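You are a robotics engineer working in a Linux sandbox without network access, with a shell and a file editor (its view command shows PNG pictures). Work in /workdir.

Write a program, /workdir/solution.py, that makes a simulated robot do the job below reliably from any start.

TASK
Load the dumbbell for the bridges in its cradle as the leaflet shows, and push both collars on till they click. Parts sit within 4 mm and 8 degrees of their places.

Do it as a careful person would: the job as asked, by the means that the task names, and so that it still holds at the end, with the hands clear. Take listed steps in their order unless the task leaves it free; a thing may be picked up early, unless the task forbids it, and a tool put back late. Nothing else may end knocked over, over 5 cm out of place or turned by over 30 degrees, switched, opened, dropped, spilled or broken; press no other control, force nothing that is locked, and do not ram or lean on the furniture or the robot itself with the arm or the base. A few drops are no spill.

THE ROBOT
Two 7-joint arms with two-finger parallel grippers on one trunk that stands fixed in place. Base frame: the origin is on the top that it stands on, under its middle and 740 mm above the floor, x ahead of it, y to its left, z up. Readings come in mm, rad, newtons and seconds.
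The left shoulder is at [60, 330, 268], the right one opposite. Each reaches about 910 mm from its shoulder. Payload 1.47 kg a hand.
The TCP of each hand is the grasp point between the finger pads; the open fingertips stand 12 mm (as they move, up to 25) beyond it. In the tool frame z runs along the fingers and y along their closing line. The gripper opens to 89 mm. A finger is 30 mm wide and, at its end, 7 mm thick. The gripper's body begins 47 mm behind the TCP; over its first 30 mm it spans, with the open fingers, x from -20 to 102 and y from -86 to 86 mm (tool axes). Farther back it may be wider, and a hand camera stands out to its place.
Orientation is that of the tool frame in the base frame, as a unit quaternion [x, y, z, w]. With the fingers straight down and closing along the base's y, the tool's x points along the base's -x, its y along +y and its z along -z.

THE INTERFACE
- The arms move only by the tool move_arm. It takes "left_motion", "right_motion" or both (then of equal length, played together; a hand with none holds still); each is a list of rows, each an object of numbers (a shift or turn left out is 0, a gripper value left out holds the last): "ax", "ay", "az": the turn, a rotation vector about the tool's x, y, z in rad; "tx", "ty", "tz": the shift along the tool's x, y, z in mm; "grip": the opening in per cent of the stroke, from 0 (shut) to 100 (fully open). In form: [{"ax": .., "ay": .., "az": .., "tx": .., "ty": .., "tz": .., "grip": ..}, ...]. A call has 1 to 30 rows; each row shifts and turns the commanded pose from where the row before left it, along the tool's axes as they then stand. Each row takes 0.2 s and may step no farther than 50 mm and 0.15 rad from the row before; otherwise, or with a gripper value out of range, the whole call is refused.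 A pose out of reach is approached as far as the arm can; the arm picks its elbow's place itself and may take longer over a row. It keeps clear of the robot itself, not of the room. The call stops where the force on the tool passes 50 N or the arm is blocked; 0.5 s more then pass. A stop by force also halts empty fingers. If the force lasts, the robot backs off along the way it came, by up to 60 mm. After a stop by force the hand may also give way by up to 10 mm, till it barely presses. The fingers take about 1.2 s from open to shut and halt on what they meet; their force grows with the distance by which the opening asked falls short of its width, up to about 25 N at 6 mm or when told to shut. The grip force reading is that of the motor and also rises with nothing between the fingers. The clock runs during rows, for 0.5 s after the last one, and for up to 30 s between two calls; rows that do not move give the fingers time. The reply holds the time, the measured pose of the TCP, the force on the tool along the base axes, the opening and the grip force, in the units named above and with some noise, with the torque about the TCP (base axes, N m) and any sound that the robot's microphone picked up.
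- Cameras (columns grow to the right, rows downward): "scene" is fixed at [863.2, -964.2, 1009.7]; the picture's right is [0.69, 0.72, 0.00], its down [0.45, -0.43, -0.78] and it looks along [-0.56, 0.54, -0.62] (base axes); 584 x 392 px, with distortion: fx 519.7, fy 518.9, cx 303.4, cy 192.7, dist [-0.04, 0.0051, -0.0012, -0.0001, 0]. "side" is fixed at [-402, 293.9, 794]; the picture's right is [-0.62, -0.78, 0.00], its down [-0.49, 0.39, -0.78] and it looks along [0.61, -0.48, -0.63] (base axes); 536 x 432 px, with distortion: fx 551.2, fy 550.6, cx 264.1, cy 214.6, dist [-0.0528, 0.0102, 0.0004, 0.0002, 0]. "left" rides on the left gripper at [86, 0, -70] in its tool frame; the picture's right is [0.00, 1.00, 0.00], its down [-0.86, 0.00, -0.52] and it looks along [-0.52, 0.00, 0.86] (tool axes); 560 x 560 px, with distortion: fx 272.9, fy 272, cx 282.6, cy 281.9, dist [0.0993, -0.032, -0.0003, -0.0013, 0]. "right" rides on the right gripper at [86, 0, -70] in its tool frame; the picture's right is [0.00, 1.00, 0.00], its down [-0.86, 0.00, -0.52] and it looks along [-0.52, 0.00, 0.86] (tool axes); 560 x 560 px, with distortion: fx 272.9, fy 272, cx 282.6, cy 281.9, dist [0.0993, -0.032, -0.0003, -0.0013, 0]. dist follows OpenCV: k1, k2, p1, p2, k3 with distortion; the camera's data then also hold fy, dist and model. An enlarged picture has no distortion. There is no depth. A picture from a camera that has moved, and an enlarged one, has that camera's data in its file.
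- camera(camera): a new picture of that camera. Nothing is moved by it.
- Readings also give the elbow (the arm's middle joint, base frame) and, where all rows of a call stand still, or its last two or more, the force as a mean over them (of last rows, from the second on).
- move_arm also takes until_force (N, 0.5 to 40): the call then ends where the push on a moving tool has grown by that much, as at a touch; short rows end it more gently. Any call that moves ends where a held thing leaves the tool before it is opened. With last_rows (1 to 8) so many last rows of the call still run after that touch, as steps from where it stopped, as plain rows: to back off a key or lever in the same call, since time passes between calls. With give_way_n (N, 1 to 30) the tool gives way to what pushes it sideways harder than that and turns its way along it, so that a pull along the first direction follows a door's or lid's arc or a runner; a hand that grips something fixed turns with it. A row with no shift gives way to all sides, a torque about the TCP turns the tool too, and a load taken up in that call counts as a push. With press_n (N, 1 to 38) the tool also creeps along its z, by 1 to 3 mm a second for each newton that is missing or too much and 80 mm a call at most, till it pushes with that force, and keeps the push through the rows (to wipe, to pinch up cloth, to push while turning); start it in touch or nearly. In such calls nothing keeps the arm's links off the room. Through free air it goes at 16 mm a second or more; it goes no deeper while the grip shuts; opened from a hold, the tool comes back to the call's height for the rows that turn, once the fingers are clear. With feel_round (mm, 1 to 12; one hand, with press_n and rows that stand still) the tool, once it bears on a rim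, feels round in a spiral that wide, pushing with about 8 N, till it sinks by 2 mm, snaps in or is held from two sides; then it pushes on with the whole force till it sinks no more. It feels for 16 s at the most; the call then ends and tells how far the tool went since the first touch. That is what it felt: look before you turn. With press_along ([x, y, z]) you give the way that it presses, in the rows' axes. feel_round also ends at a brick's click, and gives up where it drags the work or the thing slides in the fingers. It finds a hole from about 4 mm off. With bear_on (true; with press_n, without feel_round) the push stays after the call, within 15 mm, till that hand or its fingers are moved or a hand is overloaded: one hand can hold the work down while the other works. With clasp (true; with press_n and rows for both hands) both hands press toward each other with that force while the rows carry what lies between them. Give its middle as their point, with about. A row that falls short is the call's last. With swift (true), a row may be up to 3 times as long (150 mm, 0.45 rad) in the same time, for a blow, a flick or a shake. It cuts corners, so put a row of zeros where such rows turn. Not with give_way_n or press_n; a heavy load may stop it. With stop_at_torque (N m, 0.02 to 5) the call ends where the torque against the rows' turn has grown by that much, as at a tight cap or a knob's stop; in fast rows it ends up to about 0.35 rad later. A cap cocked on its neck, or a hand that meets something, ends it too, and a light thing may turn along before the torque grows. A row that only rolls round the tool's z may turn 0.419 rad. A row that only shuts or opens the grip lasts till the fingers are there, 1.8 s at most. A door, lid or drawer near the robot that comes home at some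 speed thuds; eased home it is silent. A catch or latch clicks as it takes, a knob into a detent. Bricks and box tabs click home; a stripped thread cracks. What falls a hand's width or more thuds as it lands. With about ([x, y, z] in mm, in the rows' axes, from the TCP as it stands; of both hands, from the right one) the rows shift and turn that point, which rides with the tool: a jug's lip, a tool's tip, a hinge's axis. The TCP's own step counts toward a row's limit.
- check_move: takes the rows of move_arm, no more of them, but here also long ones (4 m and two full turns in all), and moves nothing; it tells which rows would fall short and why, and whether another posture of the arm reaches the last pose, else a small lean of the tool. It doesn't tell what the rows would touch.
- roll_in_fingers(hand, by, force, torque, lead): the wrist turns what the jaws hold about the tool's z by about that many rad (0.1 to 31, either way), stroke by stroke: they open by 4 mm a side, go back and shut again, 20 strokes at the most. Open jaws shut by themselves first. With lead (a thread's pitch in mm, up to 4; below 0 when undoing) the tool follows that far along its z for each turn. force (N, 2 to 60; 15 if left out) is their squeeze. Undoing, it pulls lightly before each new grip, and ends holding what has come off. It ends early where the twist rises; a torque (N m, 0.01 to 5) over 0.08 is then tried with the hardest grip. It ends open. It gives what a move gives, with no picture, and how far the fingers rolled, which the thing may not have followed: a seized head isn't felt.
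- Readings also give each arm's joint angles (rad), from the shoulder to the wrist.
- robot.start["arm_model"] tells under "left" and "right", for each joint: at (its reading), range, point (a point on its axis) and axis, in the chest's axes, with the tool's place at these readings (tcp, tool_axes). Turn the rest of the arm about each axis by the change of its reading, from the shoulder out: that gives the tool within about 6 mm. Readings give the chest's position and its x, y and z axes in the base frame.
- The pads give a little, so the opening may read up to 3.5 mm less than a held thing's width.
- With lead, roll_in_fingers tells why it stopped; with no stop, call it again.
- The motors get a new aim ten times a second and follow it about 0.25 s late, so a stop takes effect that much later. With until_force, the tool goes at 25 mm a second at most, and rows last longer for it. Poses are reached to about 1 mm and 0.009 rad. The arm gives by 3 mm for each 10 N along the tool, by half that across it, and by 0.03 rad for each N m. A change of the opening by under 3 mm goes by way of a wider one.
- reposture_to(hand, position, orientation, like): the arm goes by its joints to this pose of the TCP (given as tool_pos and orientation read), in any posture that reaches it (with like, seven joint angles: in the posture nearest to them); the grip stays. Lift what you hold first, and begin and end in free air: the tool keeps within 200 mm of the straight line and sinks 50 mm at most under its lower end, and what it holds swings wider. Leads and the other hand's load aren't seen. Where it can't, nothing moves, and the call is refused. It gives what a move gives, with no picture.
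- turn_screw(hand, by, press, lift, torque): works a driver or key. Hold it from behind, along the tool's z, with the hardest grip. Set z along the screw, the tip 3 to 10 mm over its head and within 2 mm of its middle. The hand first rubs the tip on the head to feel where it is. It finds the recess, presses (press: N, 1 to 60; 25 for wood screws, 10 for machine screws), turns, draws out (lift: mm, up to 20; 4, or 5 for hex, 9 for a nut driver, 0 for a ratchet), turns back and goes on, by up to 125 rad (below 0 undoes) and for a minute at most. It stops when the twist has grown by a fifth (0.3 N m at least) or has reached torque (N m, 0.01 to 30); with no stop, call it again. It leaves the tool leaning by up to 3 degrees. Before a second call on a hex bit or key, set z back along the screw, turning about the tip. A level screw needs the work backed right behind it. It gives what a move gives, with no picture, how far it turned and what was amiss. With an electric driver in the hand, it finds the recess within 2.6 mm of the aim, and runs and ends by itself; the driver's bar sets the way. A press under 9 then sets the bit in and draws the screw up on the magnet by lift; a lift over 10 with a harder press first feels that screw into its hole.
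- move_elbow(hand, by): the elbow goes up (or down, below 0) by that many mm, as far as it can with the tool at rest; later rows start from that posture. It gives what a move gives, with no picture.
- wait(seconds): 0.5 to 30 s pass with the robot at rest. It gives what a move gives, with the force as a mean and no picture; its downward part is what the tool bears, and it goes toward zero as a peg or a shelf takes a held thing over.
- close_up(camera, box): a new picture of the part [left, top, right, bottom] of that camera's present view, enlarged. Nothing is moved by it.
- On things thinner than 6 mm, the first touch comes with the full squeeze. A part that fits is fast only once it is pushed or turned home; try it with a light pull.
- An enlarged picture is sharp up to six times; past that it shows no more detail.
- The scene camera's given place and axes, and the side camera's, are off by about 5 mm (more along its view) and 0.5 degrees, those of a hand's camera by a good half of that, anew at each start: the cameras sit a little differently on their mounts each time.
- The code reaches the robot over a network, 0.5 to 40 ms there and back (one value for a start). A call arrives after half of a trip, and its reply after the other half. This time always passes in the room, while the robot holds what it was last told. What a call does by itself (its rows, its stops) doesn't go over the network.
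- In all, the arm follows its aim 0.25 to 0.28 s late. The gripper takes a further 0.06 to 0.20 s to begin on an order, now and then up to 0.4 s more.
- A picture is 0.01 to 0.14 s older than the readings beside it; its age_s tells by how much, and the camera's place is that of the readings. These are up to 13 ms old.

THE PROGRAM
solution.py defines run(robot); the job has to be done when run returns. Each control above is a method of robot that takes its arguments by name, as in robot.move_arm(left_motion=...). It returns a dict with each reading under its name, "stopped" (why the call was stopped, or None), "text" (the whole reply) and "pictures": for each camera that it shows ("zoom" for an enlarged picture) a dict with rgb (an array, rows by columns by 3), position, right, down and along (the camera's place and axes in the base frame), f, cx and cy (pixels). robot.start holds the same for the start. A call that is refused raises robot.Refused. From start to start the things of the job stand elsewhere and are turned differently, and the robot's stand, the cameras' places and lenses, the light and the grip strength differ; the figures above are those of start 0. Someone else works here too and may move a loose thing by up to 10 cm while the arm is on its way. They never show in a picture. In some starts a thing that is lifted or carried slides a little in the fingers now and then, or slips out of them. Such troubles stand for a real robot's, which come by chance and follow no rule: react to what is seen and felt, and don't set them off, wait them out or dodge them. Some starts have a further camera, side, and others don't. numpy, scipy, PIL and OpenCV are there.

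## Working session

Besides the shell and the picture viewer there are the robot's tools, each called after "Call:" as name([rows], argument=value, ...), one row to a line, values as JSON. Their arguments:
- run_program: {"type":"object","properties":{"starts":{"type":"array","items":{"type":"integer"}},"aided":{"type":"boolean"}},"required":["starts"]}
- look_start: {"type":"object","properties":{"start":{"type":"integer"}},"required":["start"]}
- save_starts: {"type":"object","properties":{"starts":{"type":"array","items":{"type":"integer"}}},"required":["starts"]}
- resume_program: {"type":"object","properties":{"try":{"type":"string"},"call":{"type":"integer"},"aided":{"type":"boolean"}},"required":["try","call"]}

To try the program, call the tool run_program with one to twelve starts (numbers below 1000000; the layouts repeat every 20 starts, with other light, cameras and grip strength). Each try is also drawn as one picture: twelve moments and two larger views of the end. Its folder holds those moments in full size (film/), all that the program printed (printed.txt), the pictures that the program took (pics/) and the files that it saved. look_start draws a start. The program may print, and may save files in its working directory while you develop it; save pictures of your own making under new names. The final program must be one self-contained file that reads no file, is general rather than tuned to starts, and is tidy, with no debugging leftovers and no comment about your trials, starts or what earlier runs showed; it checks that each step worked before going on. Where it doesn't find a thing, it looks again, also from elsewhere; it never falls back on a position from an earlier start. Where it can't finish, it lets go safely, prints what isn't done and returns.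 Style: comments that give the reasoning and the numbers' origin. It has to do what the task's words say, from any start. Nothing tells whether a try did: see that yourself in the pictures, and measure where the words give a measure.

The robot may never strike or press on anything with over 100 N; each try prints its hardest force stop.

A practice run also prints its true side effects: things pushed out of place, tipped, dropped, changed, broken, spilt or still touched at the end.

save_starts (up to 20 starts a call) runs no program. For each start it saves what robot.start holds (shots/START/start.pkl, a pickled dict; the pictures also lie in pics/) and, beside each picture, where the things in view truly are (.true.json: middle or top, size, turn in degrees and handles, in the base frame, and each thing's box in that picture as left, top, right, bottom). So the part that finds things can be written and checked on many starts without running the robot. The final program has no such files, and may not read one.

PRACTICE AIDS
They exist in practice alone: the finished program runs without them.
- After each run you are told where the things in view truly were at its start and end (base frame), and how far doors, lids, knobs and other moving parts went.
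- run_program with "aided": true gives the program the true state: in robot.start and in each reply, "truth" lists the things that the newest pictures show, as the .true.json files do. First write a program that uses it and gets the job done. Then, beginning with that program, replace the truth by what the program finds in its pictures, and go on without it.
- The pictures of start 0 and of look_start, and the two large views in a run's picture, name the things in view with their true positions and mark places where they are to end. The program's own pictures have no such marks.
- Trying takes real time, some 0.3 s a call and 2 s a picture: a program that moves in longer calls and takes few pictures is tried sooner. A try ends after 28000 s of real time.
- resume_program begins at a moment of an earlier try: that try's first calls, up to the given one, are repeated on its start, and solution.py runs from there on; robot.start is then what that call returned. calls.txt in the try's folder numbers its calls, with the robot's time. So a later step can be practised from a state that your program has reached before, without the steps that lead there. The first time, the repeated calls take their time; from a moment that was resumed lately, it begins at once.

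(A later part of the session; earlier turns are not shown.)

```bash
cd /workdir && ls && cat mk.sh && wc -l src/* && cat src/a_head.py src/b_arm.py
```

```text
devlib.py
fitdev.py
head.py
kin.py
mk.sh
pics
runs
sh.py
shots
solution.py
src
start0
sv.py
t1.py
t2.py
t3.py
t4.py
t5.py
t6.py
t7.py
tmp
tv1.py
tv2.py
tv3.py
tv4.py
tv5.py
tv6.py
tv7.py
v1.py
v2.py
vis.py
#!/bin/bash
cd /workdir
if [ "$1" = final ]; then cat src/a_head.py src/b_arm.py src/c_vision.py src/d_hand.py src/e_job.py > solution.py
else cat src/a_head.py src/b_arm.py src/c_vision.py src/d_hand.py src/e_job.py src/dev_model.py src/dev_log.py src/dev_tail.py $1 > solution.py; fi
python -c "import ast;ast.parse(open('solution.py').read())" && python -c "import solution" && wc -l solution.py
   32 src/a_head.py
  138 src/b_arm.py
  175 src/c_vision.py
   71 src/d_hand.py
   36 src/dev_log.py
    1 src/dev_model.py
   25 src/dev_tail.py
  349 src/e_job.py
   32 src/t_look.py
   62 src/t_mech.py
   22 src/t_reach.py
  943 total
"""Load the dumbbell in its cradle as the leaflet shows."""
import math

import cv2
import numpy as np
from scipy import ndimage
from scipy.optimize import least_squares
from scipy.spatial.transform import Rotation

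X, Y, Z = np.eye(3)


class Trouble(Exception):
    """The job cannot go on; the message says why."""


def turn(axis, degrees):
    return Rotation.from_rotvec(np.asarray(axis) * math.radians(degrees)).as_matrix()


def rotvec(matrix):
    return Rotation.from_matrix(matrix).as_rotvec()


def attitude(yaw, lean=0.0):
    """Tool axes with the fingers down, turned by yaw and with the wrist leant forward (degrees).

    At yaw 0 and 180 the fingers close along y, at 90 and 270 along x. The camera stands out to
    -x, -y, +x and +y at yaw 0, 90, 180 and 270.
    """
    return turn(Y, lean) @ turn(Z, yaw) @ np.diag([-1.0, 1.0, -1.0])


# ---------------------------------------------------------------------------------- the arms

class Linkage:
    """An arm's joints, after robot.start["arm_model"]."""

    def __init__(self, model, chest):
        self.at = np.array(model["at"])
        self.low, self.high = np.array(model["range"]).T
        self.points = np.array(model["point"]) + chest
        self.axes = np.array(model["axis"]) / np.linalg.norm(model["axis"], axis=1)[:, None]
        self.tcp = np.array(model["tcp"]) + chest
        self.tool = np.array(model["tool_axes"]).T
        self.shoulder = self.points[0]

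    def forward(self, q):
        """The TCP, the tool's axes, and how far to the left the elbow's housing stands."""
        turns = Rotation.from_rotvec(self.axes * (q - self.at)[:, None]).as_matrix()
        R, t = np.eye(3), np.zeros(3)
        for i, (point, step) in enumerate(zip(self.points, turns)):
            if i == 3:  # the housing's middle lies 85 mm out along the elbow's axis
                elbow = (R @ point + t)[1] + 85 * max((R @ self.axes[i])[1], 0.0)
            t = t + R @ (point - step @ point)
            R = R @ step
        return R @ self.tcp + t, R @ self.tool, elbow

    def posture(self, p, R, q):
        """Joint angles near q for a pose, and the mm by which they miss it.

        Left to itself, the folded left arm swings its elbow out to the wall beside the table. So
        the spare joint is spent on keeping the elbow inside the shoulder's line (y = 330), as
        far as that leaves each joint 0.25 rad of travel and the arm roughly upright.
        """
        def misfit(q):
            at, axes, elbow = self.forward(q)
            cramped = np.maximum(0.25 - np.minimum(q - self.low, self.high - q), 0)
            return np.r_[at - p, 200 * rotvec(axes.T @ R), 0.012 * max(elbow - 330, 0),
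                         5 * cramped, 0.8 * q[2], 0.5 * q[4]]

        fits = []
        for roll in (-2.0, 0.0, 2.0):  # the last joint spans almost a full turn: try its thirds
            seed = np.clip(np.r_[q[:6], roll], self.low + 0.01, self.high - 0.01)
            fits.append(least_squares(misfit, seed, bounds=(self.low, self.high), max_nfev=60))
        best = min(fits, key=lambda fit: fit.cost)
        return best.x, np.linalg.norm(best.fun[:6])


class Arm:
    """One arm with its gripper. Poses are in the base frame."""

    def __init__(self, robot, name):
        self.robot, self.name = robot, name
        self.side = 1 if name == "left" else -1
        self.linkage = Linkage(robot.start["arm_model"][name], robot.start["chest position"])
        self.note(robot.start)
        self.aim = self.p, self.R  # rows count from the commanded pose, so that is tracked

    def note(self, reply):
        name = self.name
        self.p = np.array(reply[name + "_tool_pos"], float)
        self.R = Rotation.from_quat(reply[name + "_orientation"]).as_matrix()
        self.q = np.array(reply[name + "_joint angles"], float)
        self.force = np.array(reply[name + "_ft_force"], float)
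        self.moment = np.array(reply[name + "_moment"], float)
        self.width = reply[name + "_width"]
        self.stopped, self.text = reply["stopped"], reply["text"]
        return reply

    def play(self, rows, **options):
        return self.note(self.robot.move_arm(**{self.name + "_motion": rows}, **options))

    def line(self, p, R=None, step=20.0, touch=None):
        """Go straight, step mm a row; with touch, only till the push grows by so many N.

        Returns whether it got there unstopped.
        """
        p0, R0 = self.aim
        p, R = np.array(p, float), R0 if R is None else R
        swing = rotvec(R0.T @ R)
        n = max(1, math.ceil(np.linalg.norm(p - p0) / step), math.ceil(np.linalg.norm(swing) / 0.07))
        rows = []
        for i in range(n):
            axes = R0 @ Rotation.from_rotvec(swing * i / n).as_matrix()
            values = np.r_[axes.T @ (p - p0), swing] / n
            rows.append(dict(zip(("tx", "ty", "tz", "ax", "ay", "az"), map(float, values))))
        for i in range(0, n, 30):
            self.play(rows[i:i + 30], **({"until_force": touch} if touch else {}))
            if self.stopped:
                self.aim = self.p, self.R
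                if "on the row's line" in self.stopped:
                    part = (self.p - p0) @ (p - p0) / max((p - p0) @ (p - p0), 1e-9)
                    self.aim = (p0 + part * (p - p0),
                                R0 @ Rotation.from_rotvec(swing * np.clip(part, 0, 1)).as_matrix())
                return False
        self.aim = p, R
        return True

    def shift(self, by, **options):
        return self.line(self.aim[0] + by, **options)

    def settle(self, p, point=np.zeros(3), within=0.8):
        """Bring a point of the tool (tool axes) to p: a move ends a mm or two off, readings don't."""
        for _ in range(3):
            miss = p - (self.p + self.R @ point)
            if np.linalg.norm(miss) < within or np.linalg.norm(miss) > 8:
                break
            self.shift(0.6 * miss)
        return np.linalg.norm(p - (self.p + self.R @ point))

    def travel(self, p, R):
        """Go through free air by the joints, in legs short enough to stay near the straight line."""
        p0, R0 = self.aim
        p = np.array(p, float)
        q1 = self.linkage.posture(p, R, self.q)[0]
        q0 = self.q
        n = max(1, math.ceil(np.linalg.norm(p - p0) / 150), math.ceil(np.abs(q1 - q0)[:6].max() / 0.6))
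        for i in range(1, n + 1):
            # The joints' way round decides how the hand turns: the short way may be out of range.
            q = q0 + (q1 - q0) * i / n
            axes = R if i == n else self.linkage.forward(q)[1]
            at = p0 + (p - p0) * i / n
            like = q1 if i == n else self.linkage.posture(at, axes, q)[0]
            quaternion = Rotation.from_matrix(axes).as_quat()
            self.note(self.robot.reposture_to(hand=self.name, position=at.tolist(),
                                              orientation=quaternion.tolist(), like=like.tolist()))
            self.aim = at, Rotation.from_quat(quaternion).as_matrix()
            if self.stopped:
                self.aim = self.p, self.R
                raise Trouble(f"the {self.name} arm was stopped on its way: {self.stopped}")

    def open_to(self, mm):
        self.play([{"grip": min(100.0, mm / 0.89)}])

    def feel(self):
        """The mean force on the tool at rest; a single reading has 0.5 N of noise."""
        self.note(self.robot.wait(seconds=0.8))
        return self.force
```

```bash
cd /workdir && cat src/c_vision.py src/d_hand.py
```

```text
# ------------------------------------------------------------------------- shapes and pictures
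# A shape is a list of convex lumps, each given by its corners in the thing's own frame, in mm.
# The sizes were measured in close pictures.

def prism(corners, y0, y1):
    return np.array([[x, y, z] for x, z in corners for y in (y0, y1)], float)


def slab(half_x, y0, y1, z0, z1):
    return prism([(-half_x, z0), (half_x, z0), (half_x, z1), (-half_x, z1)], y0, y1)


def circle(radius, n=72):
    angles = np.arange(n) * 2 * math.pi / n
    return radius * np.c_[np.cos(angles), np.sin(angles)]


def disc(radius, half, bevel):
    return np.r_[prism(circle(radius), bevel - half, half - bevel),
                 prism(circle(radius - bevel), -half, half)]


CRADLE = [slab(50, -56, 56, 0, 6)]
for _y in ((41.6, 52.9), (-52.9, -41.6)):  # two uprights, each with two horns beside its notch
    CRADLE += [slab(27.7, *_y, 6, 45.8)]
    CRADLE += [prism([(s * 16.2, 45.8), (s * 27.7, 45.8), (s * 27.7, 74.2), (s * 22.2, 74.2),
                      (s * 16.2, 64.7)], *_y) for s in (1, -1)]
# The bar's dark handle. The shiny hexagons at its ends mirror it, so the dark reaches to their tops.
HANDLE = [np.r_[prism(circle(15), -48, 48), prism([(-8, 18), (8, 18)], -56, 56)]]


def darkness(rgb):
    return -np.log(rgb.mean(axis=-1) + 20)


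def blueness(rgb):
    return np.log((rgb[..., 2] + 40) / (rgb[..., 0] + 40))


def redness(rgb):
    return np.log((rgb[..., 0] + 40) / (rgb[..., 1] + 40))


class View:
    """An enlarged picture (so without distortion), and where its camera truly stands.

    mount is the camera's error on its mount, in its own axes: a shift in mm, a turn in mrad.
    """

    def __init__(self, picture, mount):
        self.rgb = cv2.GaussianBlur(picture["rgb"].astype(np.float32), (0, 0), 0.8)
        self.f, self.centre = picture["f"], np.array([picture["cx"], picture["cy"]])
        self.given_eye = np.array(picture["position"], float)
        self.given_axes = Rotation.from_matrix([picture[k] for k in ("right", "down", "along")]).as_matrix()
        self.remount(mount)

    def remount(self, mount):
        self.mount = mount
        self.eye = self.given_eye + mount[:3] @ self.given_axes
        self.axes = Rotation.from_rotvec(-mount[3:] / 1000).as_matrix() @ self.given_axes

    def pixels(self, points):
        local = (points - self.eye) @ self.axes.T
        return self.centre + self.f * local[..., :2] / np.maximum(local[..., 2:], 1.0)

    def at_height(self, pixel, z):
        ray = np.r_[(np.asarray(pixel) - self.centre) / self.f, 1] @ self.axes
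        return self.eye + ray * (z - self.eye[2]) / min(ray[2], -1e-6)

    def scale(self, point):
        """Pixels to a mm at that point."""
        return self.f / ((point - self.eye) @ self.axes[2])

    @staticmethod
    def sample(image, pixels):
        return ndimage.map_coordinates(image, [pixels[..., 1], pixels[..., 0]], order=1, cval=np.nan)

    def outline(self, shape, p, R):
        """Points on a shape's silhouette, 2 mm apart (its own frame), and their outward normals."""
        step = 2 * self.scale(p)
        corners = [self.pixels(p + lump @ R.T).astype(np.float32) for lump in shape]
        rings = [cv2.convexHull(c, returnPoints=False)[:, 0] for c in corners]
        points, normals = [], []
        for k, (lump, c, ring) in enumerate(zip(shape, corners, rings)):
            ring = np.r_[ring, ring[0]]
            sides = np.diff(c[ring], axis=0)
            ends = np.r_[0, np.cumsum(np.linalg.norm(sides, axis=1))]
            for s in np.arange(step / 2, ends[-1], step):
                i = np.searchsorted(ends, s) - 1
                part = (s - ends[i]) / (ends[i + 1] - ends[i])
                normal = np.array([sides[i, 1], -sides[i, 0]]) / (ends[i + 1] - ends[i])
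                beyond = tuple(map(float, c[ring[i]] + part * sides[i] + step * normal))
                if all(cv2.pointPolygonTest(corners[m][rings[m]], beyond, False) < 0
                       for m in range(len(shape)) if m != k):
                    points.append(lump[ring[i]] * (1 - part) + lump[ring[i + 1]] * part)
                    normals.append(normal)
        return np.array(points), np.array(normals)

    def edges(self, shade, pixels, normals, reach):
        """Where the shade falls most steeply along each normal, and by how much it falls there."""
        steps = np.arange(-reach - 3, reach + 3.01, 0.5)
        profile = self.sample(shade, pixels[:, None] + normals[:, None] * steps[:, None])
        fall = np.nan_to_num(-ndimage.gaussian_filter1d(profile, 2.5, axis=1, order=1))[:, 6:-6]
        best, rows = fall.argmax(axis=1), np.arange(len(pixels))
        drop = np.nan_to_num(profile[rows, best] - profile[rows, best + 12])
        return pixels + normals * steps[best + 6][:, None], drop


def fit(views, shape, shade, p, R, doubt, reaches, mount_doubt=np.zeros(6)):
    """Move a shape till its silhouette lies on the edges in the views.

    doubt is how far the first guess may be off: a shift (mm) and a turn (degrees) in the base's
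    axes; 0 holds a value fixed. mount_doubt frees the camera's mount too. reaches are the mm
    searched for an edge, round by round. Returns the pose and the share of the outline that fits.
    """
    shades = [shade(view.rgb) for view in views]
    doubt, mount = np.r_[doubt, mount_doubt], views[0].mount
    free = doubt > 0

    def placed(x):
        change = np.zeros(12)
        change[free] = x * doubt[free]
        if free[6:].any():
            for view in views:
                view.remount(mount + change[6:])
        return p + change[:3], Rotation.from_rotvec(np.radians(change[3:6])).as_matrix() @ R

    def gaps(x, found):
        at, axes = placed(x)
        return np.concatenate([((view.pixels(at + points @ axes.T) - edge) * normals).sum(axis=1)
                               / view.scale(p) for view, points, normals, edge in found])

    x = np.zeros(free.sum())
    trust = 1.2 if free[6:].any() else 0.3  # a view's points share its pose's noise, 0.25 mm
    for reach in reaches:
        at, axes = placed(x)
        found, count = [], 0
        for view, image in zip(views, shades):
            points, normals = view.outline(shape, at, axes)
            edge, drop = view.edges(image, view.pixels(at + points @ axes.T), normals,
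                                    max(2, round(reach * view.scale(p))))
            clear = drop > 0.12  # grain and soft shadows stay under this
            found.append((view, points[clear], normals[clear], edge[clear]))
            count += len(points)
        soft = max(0.3, reach / 5)  # wider gaps than this count less and less: they are other edges
        x = least_squares(lambda x: np.r_[soft * np.arcsinh(gaps(x, found) / soft), trust * x], x).x
    near = max(0.7, 1.0 / views[0].scale(p))  # 0.7 mm, or a pixel in a far picture
    return *placed(x), (np.abs(gaps(x, found)) < near).sum() / max(count, 1)


def search(view, shape, places, yaws):
    """The place and yaw at which a dark shape stands out best from the pale table."""
    shade, best = darkness(view.rgb), (-np.inf, None, None)
    cells = np.floor(places[:, :2] / 60)  # the silhouette changes little within such a cell
    for cell in np.unique(cells, axis=0):
        some = places[(cells == cell).all(axis=1)]
        for yaw in yaws:
            R = turn(Z, yaw)
            points, normals = view.outline(shape, some.mean(axis=0), R)
            pixels = view.pixels(some[:, None] + points[::2] @ R.T)
            across = 4 * view.scale(some[0]) * normals[::2]
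            inside, outside = view.sample(shade, pixels - across), view.sample(shade, pixels + across)
            core = view.sample(shade, view.pixels(some))
            contrast = np.nan_to_num(np.minimum(inside, core[:, None]) - outside)
            scores = np.clip(contrast, -0.5, 0.5).mean(axis=1)
            if scores.max() > best[0]:
                best = scores.max(), some[scores.argmax()], R
    return best[1:]


def grid(middle, half_x, half_y):
    xs, ys = np.meshgrid(np.arange(-half_x, half_x + 1, 4), np.arange(-half_y, half_y + 1, 4))
    return middle + np.c_[xs.ravel(), ys.ravel(), np.zeros(xs.size)]


class Part:
    """A ring that goes on the bar; height is that of its middle when it stands in the rack."""

    def __init__(self, name, colour, radius, half, bevel, height):
        self.name, self.colour, self.radius, self.half, self.height = name, colour, radius, half, height
        self.shape = [disc(radius, half, bevel)]
        self.shade = blueness if colour == "blue" else redness

    def mask(self, rgb):
        """Its colour, in a picture where the table is a grey of 140.

        There the wooden racks reach a redness of 0.2, orange lies at 0.3 to 0.55 and red beyond;
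        glints on steel reach a blueness of 0.45, and the blue plates lie above 0.65.
        """
        red, blue = redness(rgb), blueness(rgb)
        if self.colour == "blue":
            return blue > 0.55
        is_red = (red > 0.5) & (red > -0.72 * blue)
        if self.colour == "red":
            return is_red
        return (red > 0.27) & (blue < -0.55) & ~ndimage.binary_dilation(is_red, iterations=3)

    def spots(self, view, white, z):
        """The middles of the patches of its colour and of about its size, taken to be at height z."""
        mask = ndimage.binary_closing(self.mask(view.rgb * (140 / white)), iterations=2)
        labels = ndimage.label(mask)[0]
        found = []
        for i, (rows, columns) in enumerate(ndimage.find_objects(labels), 1):
            p = view.at_height([(columns.start + columns.stop - 1) / 2, (rows.start + rows.stop - 1) / 2], z)
            area = (labels[rows, columns] == i).sum() / view.scale(p) ** 2
            if area > 1.5 * self.radius * self.half:  # edge-on it covers 4 x radius x half
                found.append(p)
        return found


LARGE = Part("large plate", "blue", 48, 5.5, 1.8, 53)
SMALL = Part("small plate", "orange", 38, 4.5, 1.0, 43)
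COLLAR = Part("collar", "red", 22, 10, 2.3, 37)


class Hand(Arm):
    """An arm with the camera on its gripper."""

    def __init__(self, robot, name):
        super().__init__(robot, name)
        self.mount = np.zeros(6)
        self.white = None  # the table's colour as this camera sees it
        self.lens = View(robot.start["pictures"][name], self.mount)
        self.lens_pose = self.p, self.R

    def look(self, point=None, radius=0.0):
        """A picture taken at rest: the whole view, or radius mm round a point."""
        self.feel()
        size = min(self.lens.rgb.shape[:2])
        middle, half = np.full(2, size / 2), size / 2
        if point is not None:
            p, R = self.lens_pose
            point = p + R @ self.R.T @ (point - self.p)  # where the first picture would show it
            half = np.clip(abs(radius * self.lens.scale(point)), size / 12, size / 2)
            middle = np.clip(self.lens.pixels(point), half, size - half)
        box = [int(v) for v in (*(middle - half), *(middle + half))]
        return View(self.robot.close_up(camera=self.name, box=box)["pictures"]["zoom"], self.mount)

    def holds(self, width):
        """The pads give, so the opening reads up to 3.5 mm under the width that it holds."""
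        return width - 4.5 < self.width < width + 2

    def where(self, point):
        return self.p + self.R @ point
```

```bash
cd /workdir && cat src/e_job.py
```

```text
# ----------------------------------------------------------------------------------- the job
# Along the bar, in mm from its middle: the sleeves end at TIP, and the plates rest against the
# hexagon (it ends at 64) and one another. The collars' catch takes at 108.

TIP = 131.0
PLAY = 2.3  # the hexagons stand this far outside the cradle's uprights, so the bar can slide
AXIS_HEIGHT = 61.5  # the notches' floor and the handle's radius
BAR_HEIGHT = 20.5  # of its axis when it lies on its hexagons
STEPS = [(LARGE, 70.0), (LARGE, 81.0), (SMALL, 91.0), (COLLAR, 108.0)]
TRIES = 4


    """This attempt failed, but the hand is empty and a new one may work."""


class Job:
    def __init__(self, robot):
        self.robot = robot
        self.left, self.right = Hand(robot, "left"), Hand(robot, "right")
        self.origin, self.axes = None, np.eye(3)  # the cradle's frame

    def place(self, x, y, z):
        return self.origin + self.axes @ [x, y, z]

    def local(self, p):
        return self.axes.T @ (p - self.origin)

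    def on_axis(self, hand, along):
        return self.place(0, hand.side * along, AXIS_HEIGHT)

    def along(self, hand, point):
        """How far out along the bar a point of the tool is, on that hand's side."""
        return hand.side * self.local(hand.where(point))[1]

    def pose(self, yaw, lean=0.0):
        return self.axes @ attitude(yaw, lean)

    def room(self, hand):
        """From the sleeve's end to the axis of that arm's pedestal."""
        return np.linalg.norm((self.on_axis(hand, TIP) - hand.linkage.shoulder)[:2])

    def park(self, hand):
        """Over its own rack: clear of the other hand, and with the whole side in view."""
        hand.travel(self.place(175, hand.side * 250, 260), self.pose(180, 10))

    # ------------------------------------------------------------------ step 1: the cradle

    def find_cradle(self):
        for hand in (self.left, self.right):  # the leaflet stands 265 mm high
            hand.line([*hand.p[:2], max(hand.p[2], 380)])
        self.right.travel([300, -480, 330], attitude(180, 10))
        for x, y in ((240, -60), (240, 90), (250, -170), (330, -60)):
            self.left.travel([x, y, 330], attitude(180))
            view = self.left.look()
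            p, R = search(view, CRADLE, grid(np.array([x - 70, y, 0]), 100, 240), [-8, 0, 8])
            p, R, share = fit([view], CRADLE, darkness, p, R, [8, 8, 0, 0, 0, 5], [6, 3, 2])
            if share > 0.6:
                break
        else:
            raise Trouble("the cradle was not found")
        self.origin, self.axes = p, R
        poses = [self.calibrate(hand) for hand in (self.left, self.right)]
        self.origin = np.mean([p for p, _ in poses], axis=0)
        self.axes = Rotation.from_matrix([R for _, R in poses]).mean().as_matrix()

    def calibrate(self, hand):
        """See the cradle from three sides: that tells its place from the camera's mounting error."""
        hand.open_to(60)
        for lift in (0, 25):
            views = []
            for yaw, lean, at in ((90, 12, (65, -20, 190)), (180, 5, (45, 0, 170)), (270, 12, (65, 20, 190))):
                hand.travel(self.place(*at) + lift * Z, self.pose(yaw, lean))
                views.append(hand.look(self.place(0, 0, 30), 95))
            p, R, share = fit(views, CRADLE, darkness, self.origin, self.axes, [6, 6, 0, 0, 0, 2],
                              [9, 6, 4, 2, 1.5, 1.5], mount_doubt=[2, 2, 4, 4, 4, 4])
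            if share > 0.7:
                hand.mount = views[0].mount
                self.park(hand)
                return p, R
        raise Trouble(f"the {hand.name} camera does not make out the cradle")

    # --------------------------------------------------------------------- step 2: the bar

    def find_bar(self, hand):
        """Ends with the open fingers 130 mm over the handle; returns the bar's pose."""
        for y in (0, 110, -110):
            hand.travel(self.place(115, y, 330), self.pose(180))
            view = hand.look()
            places = grid(self.place(115, y, BAR_HEIGHT), 80, 180)
            p, R = search(view, HANDLE, places, range(-90, 90, 6))
            p, R, share = fit([view], HANDLE, darkness, p, R, [6, 6, 0, 0, 0, 6], [5, 3, 2])
            if share < 0.6:
                continue
            hand.travel(p + 130 * Z, R @ attitude(90))
            seen, R, share = fit([hand.look(p, 140)], HANDLE, darkness, p, R, [6, 6, 0, 0, 0, 6], [5, 3, 2, 1.5])
            if share < 0.65 or np.linalg.norm(seen - p) > 5:
                raise Again("the bar is no longer where it was")
            return seen, R
        raise Again("the bar was not found")

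    @staticmethod
    def bar_in_hand(hand, held):
        """The bar's middle in the tool's axes, from where the handle meets the nearer flange.

        The pads fix all but its slide along its length, which is the tool's x.
        """
        corner = held + [56, 0, -BAR_HEIGHT]
        view = hand.look(hand.where(corner), 35)
        line = corner + np.outer(np.arange(-15, 15.1, 0.25), X)
        shade = np.mean([view.sample(darkness(view.rgb), view.pixels(hand.p + (line + y * Y) @ hand.R.T))
                         for y in range(-5, 6)], axis=0)
        # The first step to the light counts, for the flange's far edge glints as well.
        lighter = np.flatnonzero(shade[:-6] - shade[6:] > 0.25)
        if not len(lighter) or np.ptp(shade[:lighter[0] + 1]) > 0.3:
            return None
        return held + line[lighter[0] + 5] - corner

    def seat_bar(self):
        hand = self.left
        hand.open_to(52)
        p, R = self.find_bar(hand)
        hand.line(p + 50 * Z, R @ attitude(90))
        hand.settle(p + 50 * Z)
        # 9 mm over the axis, the fingertips stay off the table.
        if not hand.shift(-41 * Z, step=6, touch=8):
            raise Again("the fingers met something beside the bar")
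        hand.open_to(0)
        if not hand.holds(30):
            raise Again("the fingers did not close on the handle")
        held = hand.R.T @ (p - hand.p) * [1, 0, 1]
        held = self.bar_in_hand(hand, held)
        if held is None or abs(held[0]) > 6:
            raise Again("the handle is not gripped in its middle")
        self.carry(hand, 30, hand.aim[0] + 85 * Z, step=10)
        R = self.pose(90, 10)  # leaning keeps the wrist off the mast behind the cradle
        for aside in (0, 3, -3, 6, -6):  # if it stops high, a flange has landed on an upright
            over = self.on_axis(hand, aside) + 42 * Z
            self.carry(hand, 30, over - R @ held, R)
            seen = self.bar_in_hand(hand, held)
            held = held if seen is None else seen
            hand.settle(over, held)
            hand.shift(-52 * Z, step=4, touch=6)
            self.check_hold(hand, 30)
            if hand.where(held)[2] < AXIS_HEIGHT + 5:
                break
            hand.shift(20 * Z)
        else:
            raise Trouble("the bar does not go down into the cradle")
        hand.open_to(42)
        hand.shift(-110 * R[:, 2], step=15)
        self.park(hand)

    # ------------------------------------------------------- steps 3 to 6: plates and collars

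    @staticmethod
    def check_hold(hand, width):
        if not hand.holds(width):
            raise Again("it slipped out of the fingers")

    def carry(self, hand, width, p, R=None, step=12.0):
        arrived = hand.line(p, R, step=step)
        self.check_hold(hand, width)
        if not arrived:
            raise Trouble(f"the {hand.name} arm was stopped: {hand.stopped}")

    def find_part(self, hand, part, R, over):
        """Ends with the TCP at over from the innermost such part in the rack; returns its middle."""
        for x, y in ((175, 250), (175, 180), (130, 310)):
            hand.travel(self.place(x, hand.side * y, 260), self.pose(180, 10))
            view = hand.look()
            table = view.pixels(grid(self.place(70, hand.side * 200, 0), 110, 220))
            hand.white = np.array([np.nanmedian(view.sample(view.rgb[..., c], table)) for c in range(3)])
            # Nearer than x = 60 is the bar's load; past 190 are the pictures on the leaflet.
            spots = [p for p in part.spots(view, hand.white, part.height)
                     if 60 < self.local(p)[0] < 190 and 0 < hand.side * self.local(p)[1] < 420]
            if spots:
                break
        else:
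            raise Again(f"no {part.name} was found")
        p = min(spots, key=lambda p: abs(self.local(p)[1]))
        for _ in range(3):  # till the camera is in the part's own plane, and sees it edge-on
            hand.travel(p + over, R)
            view = hand.look(p, part.radius + 25)
            seen, _, share = fit([view], part.shape, part.shade, p, self.axes, [8, 8, 4, 0, 0, 3],
                                 [9, 5, 3, 1.5, 1.5])
            if share > 0.7 and np.linalg.norm(seen - p) < 4:
                return seen
            if share < 0.4:
                break
            p = seen
        raise Again(f"the {part.name} does not stand where it seemed to")

    def part_in_hand(self, hand, part, held):
        """The part's middle in the tool's axes, as the camera sees it now: it may have slid."""
        p = hand.where(held)
        view = hand.look(p, part.radius + 22)
        seen, _, share = fit([view], part.shape, part.shade, p, self.axes, [8, 4, 8, 0, 0, 0],
                             [10, 6, 3, 1.5, 1.5])
        # The fingers hide some of it, so a small change is more likely an error than a slide.
        if share < 0.5 or np.linalg.norm(seen - p) < 2:
            return held
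        return hand.R.T @ (seen - hand.p) * [1, 0, 1]

    def pick(self, hand, part, R, offset, opening, width):
        """Grip the part with the TCP at offset from its middle; returns the middle in the tool's axes."""
        hand.open_to(opening)
        p = self.find_part(hand, part, R, offset - 75 * R[:, 2])
        hand.line(p + offset - 40 * R[:, 2])
        hand.settle(p + offset - 40 * R[:, 2])
        if not hand.shift(40 * R[:, 2], step=6, touch=8):
            raise Again(f"the fingers met something beside the {part.name}")
        hand.open_to(0)
        if not hand.holds(width):
            raise Again(f"the fingers did not close on the {part.name}")
        return hand.R.T @ (p - hand.p) * [1, 0, 1]

    def thread(self, hand, part, held, width, stop):
        """From before the sleeve's end, slide the held part on till its middle is at stop."""
        outward = hand.side * self.axes[:, 1]
        start = TIP + PLAY + part.half + 3.5
        aside = np.zeros(3)
        for attempt in range(9):
            held = self.part_in_hand(hand, part, held)
            before = self.on_axis(hand, start) + aside
            hand.line(before - hand.aim[1] @ held, step=6)
            hand.settle(before, held)
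            rest = hand.feel()
            for _ in range(4):  # the bevels give knocks that end a row, though nothing is in the way
                arrived = hand.shift((stop - self.along(hand, held)) * outward, step=3, touch=10)
                self.check_hold(hand, width)
                push = hand.feel() - rest
                if arrived or push @ outward > 5:
                    break
            if arrived or self.along(hand, held) < TIP - PLAY - part.half - 3:
                return held
            hand.shift((start - self.along(hand, held)) * outward, step=4)
            across = push - (push @ outward) * outward
            if np.linalg.norm(across) > 2:  # on a bevel, which pushes it toward the middle
                aside = aside + 1.5 * across / np.linalg.norm(across)
            else:  # flat on the face: try round about
                aside = self.axes @ turn(Y, 135 * attempt) @ [0, 0, 3 + attempt / 3]
        raise Trouble(f"the {part.name} does not go on the sleeve")

    def load_plate(self, hand, part, home):
        tight = self.room(hand) < 140
        width = 2 * part.half
        # Gripped 44 mm over its middle, the fingertips pass 5 mm clear of the sleeve.
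        held = self.pick(hand, part, self.pose(180, 12), 44 * Z, 30, width)
        self.carry(hand, width, hand.aim[0] + 32 * Z, step=8)
        R = self.pose(180, 32 if tight else 18)
        x, _, z = self.local(hand.where(held))
        self.carry(hand, width, self.place(x, hand.side * 148, z) - hand.aim[1] @ held)
        self.carry(hand, width, self.on_axis(hand, 146) - R @ held, R, step=10)
        # The inner finger (14 mm) and its opening (4 mm) need room beside the plate before.
        stop = home + 20
        held = self.thread(hand, part, held, width, stop)
        stop = self.along(hand, held)
        hand.open_to(width + 8)
        hand.shift(-60 * R[:, 2], step=12)
        self.push_home(hand, part, stop, home)

    def push_home(self, hand, part, now, home):
        """Push with a finger on either side of the sleeve, so that the plate cannot cock and jam."""
        outward = hand.side * self.axes[:, 1]
        R = self.pose(180 + 90 * hand.side, 43 if self.room(hand) < 140 else 25)
        reach = part.half + 15.4  # from the plate's middle to the TCP: half a finger's width
        start = self.on_axis(hand, now + reach + 9) - 14 * R[:, 2]
        hand.travel(start - 85 * R[:, 2], R)
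        hand.open_to(34)
        hand.line(start - 35 * R[:, 2])
        hand.settle(start - 35 * R[:, 2])
        if not hand.shift(35 * R[:, 2], step=5, touch=8):
            raise Trouble(f"the fingers do not get behind the {part.name}")
        for force in (9, 12, 18, 24):
            hand.shift((home - PLAY - 4 + reach - self.along(hand, 0 * Z)) * outward, step=2.5, touch=force)
            gap = self.along(hand, 0 * Z) - reach - home
            if gap < PLAY + 0.5:
                break
        hand.shift(8 * outward, step=4)
        hand.shift(-90 * R[:, 2], step=15)
        if gap > PLAY + 1.5:
            raise Trouble(f"the {part.name} sticks {gap:.0f} mm short of its place")

    def load_collar(self, hand, part, home):
        tight = self.room(hand) < 140
        width, outward = 2 * part.radius, hand.side * self.axes[:, 1]
        yaw = 180 + 90 * hand.side
        R = self.pose(yaw)
        # The fingers are 10 mm wider than the collar; that goes outward, away from the plates.
        held = self.pick(hand, part, R, (4 if tight else 6) * outward + 11 * Z, 56, width)
        self.carry(hand, width, hand.aim[0] + 28 * Z, step=8)
        x, _, z = self.local(hand.where(held))
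        R = self.pose(yaw, 15)
        self.carry(hand, width, self.place(x - 20, hand.side * 152, z) - R @ held, R)
        R = self.pose(yaw, 43 if tight else 25)
        self.carry(hand, width, self.on_axis(hand, 149) - R @ held, R, step=10)
        held = self.thread(hand, part, held, width, home + 10)
        self.lock(hand, held, home)
        hand.open_to(56)
        hand.shift(-110 * R[:, 2], step=15)

    def lock(self, hand, held, home):
        """Push the held collar till it clicks and the bar is in the cradle's middle; then try it."""
        outward = hand.side * self.axes[:, 1]
        clicked = False
        for _ in range(3):
            for _ in range(6):
                gap = self.along(hand, held) - home
                if clicked and gap < 0.5 or hand.feel() @ outward > 22:
                    break
                hand.shift(-(max(gap, 0) + 1) * outward, step=1.5, touch=20)
                clicked = clicked or "heard" in hand.text
            hand.shift(0.15 * max(hand.feel() @ outward, 0) * outward)  # the arm gives 0.15 mm a N
            if not hand.shift(8 * outward, step=1.5, touch=5) and clicked:
                return
        raise Trouble("the collar does not click")

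    # ------------------------------------------------------------------------- the whole

    def attempt(self, hand, action, *arguments):
        for _ in range(TRIES):
            try:
                return action(*arguments)
            except Again as why:
                print(f"{hand.name} hand: {why}; trying again")
                hand.open_to(max(hand.width + 10, 30))
                hand.shift(-90 * hand.R[:, 2], step=15)
        raise Trouble(f"no success in {TRIES} attempts")

    def do(self):
        self.find_cradle()
        self.attempt(self.left, self.seat_bar)
        hands = [self.left, self.right]
        for part, home in STEPS:
            for hand in hands:
                self.attempt(hand, self.load_collar if part is COLLAR else self.load_plate, hand, part, home)
                self.park(hand)
            hands.reverse()


def run(robot):
    job = Job(robot)
    try:
        job.do()
    except (Trouble, robot.Refused) as why:
        print("Not done:", why)
```

```bash
cd /workdir && cat src/dev_log.py src/dev_tail.py src/dev_model.py sh.py sv.py; ls runs | tail -30; ls runs/016_start17; python sh.py runs/016_start17 | tail -45
```

```text
np.set_printoptions(precision=2, suppress=True, linewidth=200)
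import pickle
class Spy:
    """dev only: logs calls"""
    def __init__(s,robot,verbose=True):
        s.r=robot; s.start=robot.start; s.Refused=robot.Refused; s.n=0; s.verbose=verbose; s.truth=robot.start.get('truth')
        s.link=Linkage(ARM_MODEL['left'],[0,0,268]) if 'arm_model' not in robot.start else Linkage(robot.start['arm_model']['left'],robot.start['chest position'])
        s.maxW=0; s.log=open('log.txt','w')
    def __getattr__(s,name):
        f=getattr(s.r,name)
        def g(**kw):
            s.n+=1
            try: r=f(**kw)
            except s.Refused as e:
                print(s.n,name,'REFUSED',e,file=s.log,flush=True); raise
            if 'truth' in r:
                old={} if not s.truth else {(t['name'],tuple(t['centre'])) for t in s.truth}
                ch=[(t['name'].split()[0],*map(int,t['centre']),int(t['yaw']),t['tilt']) for t in r['truth'] if (t['name'],tuple(t['centre'])) not in old]
                s.truth=r['truth']
                if ch and name not in('camera','close_up'): print('      changed',ch,file=s.log,flush=True)
            if name in('camera','close_up'):
                s.pic=dict(r['pictures'].get('zoom',{}))
                print(s.n,name,kw,file=s.log,flush=True)
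            elif 'left_tool_pos' in r:
                W=s.link.forward(np.array(r['left_joint angles']))[2]; s.maxW=max(s.maxW,W)
                h=kw.get('hand') or ('left' if 'left_motion' in kw else 'right' if 'right_motion' in kw else getattr(s,'h','left')); s.h=h
                extra=[l for l in r['text'].split('\n') if not l.startswith(('left_','right_','time','chest','left joints','right joints','stopped','head pan'))]
                print(s.n,'%.0fs'%r['time'],name[:4],h[0],r[h+'_tool_pos'],'F',r[h+'_ft_force'],'M',r[h+'_moment'],'w',r[h+'_width'],'q',np.array(r[h+'_joint angles']),'W%d'%W,(r['stopped'] or '').replace('the force on the tool changed by as much as was asked','UNTIL')[:110],extra or '',file=s.log,flush=True)
            else: print(s.n,name,r['text'][:300],file=s.log,flush=True)
            return r
        return g
    def say(s,*a): print('   ',*a,file=s.log,flush=True)
    def T(s,only=None):
        s.camera(camera='scene')
        s.say('T',[(t['name'].split()[0],*map(int,t['centre']),int(t['yaw']),t['tilt']) for t in s.truth or [] if t['name']!='leaflet' and t['centre'][0]<200 or (only and only in t['name'])])

_run, _fit, _look = run, fit, Hand.look
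SPY=None; VIEWS=[]
def fit(views, shape, shade, p, R, *a, **k):
    import inspect
    out=_fit(views, shape, shade, p, R, *a, **k)
    who=inspect.stack()[1].function
    near=sorted(SPY.truth or [],key=lambda t:np.linalg.norm(np.array(t['centre'])-out[0]))[:1]
    SPY.say('FIT',who,'v%d'%(len(VIEWS)-1),out[0],'moved',out[0]-p,'rot',np.degrees(rotvec(out[1])),'share %.2f'%out[2],[(t['name'].split()[0],t['centre']) for t in near])
    VIEWS[-1].update(who=who,p0=p,R0=R,p=out[0],R=out[1],shape=shape)
    return out
def look(self,*a,**k):
    v=_look(self,*a,**k); VIEWS.append(dict(pic=SPY.pic,mount=self.mount,tp=self.p,tR=self.R,hand=self.name,n=SPY.n,truth=SPY.truth,white=self.white)); return v
Hand.look=look
_bih=Job.bar_in_hand
def bih(hand,held):
    out=_bih(hand,held); SPY.say('BARHELD',held,out,out is not None and hand.where(out),[t['centre'] for t in SPY.truth or [] if 'bar' in t['name']]); return out
Job.bar_in_hand=staticmethod(bih)
def run(robot):
    global SPY
    SPY=Spy(robot)
    try: _run(SPY)
    finally:
        for v in VIEWS: v['pic']['rgb']=cv2.imencode('.jpg',v['pic']['rgb'],[1,96])[1]
        pickle.dump(VIEWS,open('views.pkl','wb')); print('calls',SPY.n,'maxW %.0f'%SPY.maxW)
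ARM_MODEL={'left': {'at': [0.61104, 0.04049, 0.21869, 1.58842, -0.00873, 1.51372, -2.31204], 'range': [[-3.05433, 3.05433], [-2.02458, 2.05949], [-3.05433, 3.05433], [-0.05236, 3.15905], [-3.05433, 3.05433], [-1.65806, 3.10669], [-3.05433, 3.05433]], 'point': [[60.0, 330.0, 0.0], [60.0, 330.0, 0.0], [69.7, 323.2, 292.8], [105.1, 284.5, 290.7], [339.4, 29.4, 348.6], [339.4, 29.4, 348.6], [390.7, -26.7, 251.6]], 'axis': [[0.0, 0.0, -1.0], [0.5737, 0.8191, 0.0], [-0.0331, 0.0232, -0.9992], [0.7375, 0.6753, -0.0088], [-0.6738, 0.7367, 0.057], [0.7379, 0.6749, 0.0], [0.0, 0.0, 1.0]], 'slides': [False, False, False, False, False, False, False], 'tcp': [390.7, -26.7, 101.8], 'tool_axes': [[-1.0, 0.0004, 0.0], [0.0004, 1.0, 0.0], [0.0, 0.0, -1.0]]}, 'right': {'at': [-1.28404, -0.25953, 0.03072, 2.1663, 0.00838, 1.23465, 1.88443], 'range': [[-3.05433, 3.05433], [-2.02458, 2.05949], [-3.05433, 3.05433], [-0.05236, 3.15905], [-3.05433, 3.05433], [-1.65806, 3.10669], [-3.05433, 3.05433]], 'point': [[60.0, -330.0, 0.0], [60.0, -330.0, 0.0], [38.7, -257.9, 283.2], [54.6, -306.1, 296.7], [162.9, -637.8, 256.8], [162.9, -637.8, 256.8], [186.3, -710.1, 159.8]], 'axis': [[0.0, 0.0, 1.0], [0.9592, 0.2828, 0.0], [-0.0725, 0.2461, 0.9665], [0.9504, 0.3111, -0.0079], [0.2912, -0.898, -0.3299], [0.9512, 0.3085, 0.0], [0.0, 0.0, -1.0]], 'slides': [False, False, False, False, False, False, False], 'tcp': [186.3, -710.1, 10.0], 'tool_axes': [[-1.0, 0.0, 0.0], [0.0, 1.0, 0.0], [0.0, 0.0, -1.0]]}}
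import sys,re
# compact log view: python sh.py run [from] [to]
f='runs/%s/log.txt'%sys.argv[1]; a=int(sys.argv[2]) if len(sys.argv)>2 else 0; b=int(sys.argv[3]) if len(sys.argv)>3 else 10**6
n=0
for l in open(f):
    m=re.match(r'(\d+) ',l)
    if m: n=int(m.group(1))
    if not a<=n<=b or re.match(r'\d+ (camera|close_up)',l): continue
    l=re.sub(r' q \[[^\]]*\]','',l.rstrip()); l=re.sub(r'; the commanded pose.*?(?=\[|$)',' ',l); l=re.sub(r"\[.head pan[^]]*\].\]","",l); l=l.replace("stopped in row","row").replace(', ',',')
    print(l[:330])
# python sv.py RUN [who|indices...] : draw saved views with the fitted outline
exec(open('src/a_head.py').read()+open('src/c_vision.py').read()+open('src/d_hand.py').read().split('class Hand')[0])
exec(open('tv1.py').read().split("if __name__")[0].split('\n',1)[1])
def views(run):
    V=pickle.load(open('runs/%s/views.pkl'%run,'rb'))
    for v in V: v['pic']['rgb']=cv2.imdecode(v['pic']['rgb'],1)
    return V
if __name__=='__main__':
    V=views(sys.argv[1]); sel=sys.argv[2:]; ims=[]
    for i,v in enumerate(V):
        if str(i) in sel or v.get('who') in sel:
            w=View(v['pic'],v['mount']); im=draw(w,v['shape'],v['p'],v['R']) if 'who' in v else Image.fromarray(v['pic']['rgb'])
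            ImageDraw.Draw(im).text((4,4),'%d %s'%(i,v.get('who')),fill=(255,255,0)); ims.append(im)
    n=len(ims); ims=[i.resize((560,560) if n<=6 else (400,400)) for i in ims]; montage(ims,min(n,3) if n<=6 else 4,'tmp/a.png')
012_start3
013_start0
013_start11
013_start12
013_start16
013_start17
013_start2
013_start3
013_start33
013_start4
013_start54
014_start1
015_start0
015_start10
015_start11
015_start12
015_start13
015_start2
015_start4
015_start5
015_start6
015_start7
015_start8
015_start9
016_start0
016_start10
016_start14
016_start17
016_start19
016_start7
calls.txt
film
film.png
log.txt
pics
printed.txt
solution.py
views.pklTraceback (most recent call last):
  File "/workdir/sh.py", line 5, in <module>
    for l in open(f):
             ~~~~^^^
FileNotFoundError: [Errno 2] No such file or directory: 'runs/runs/016_start17/log.txt'
```

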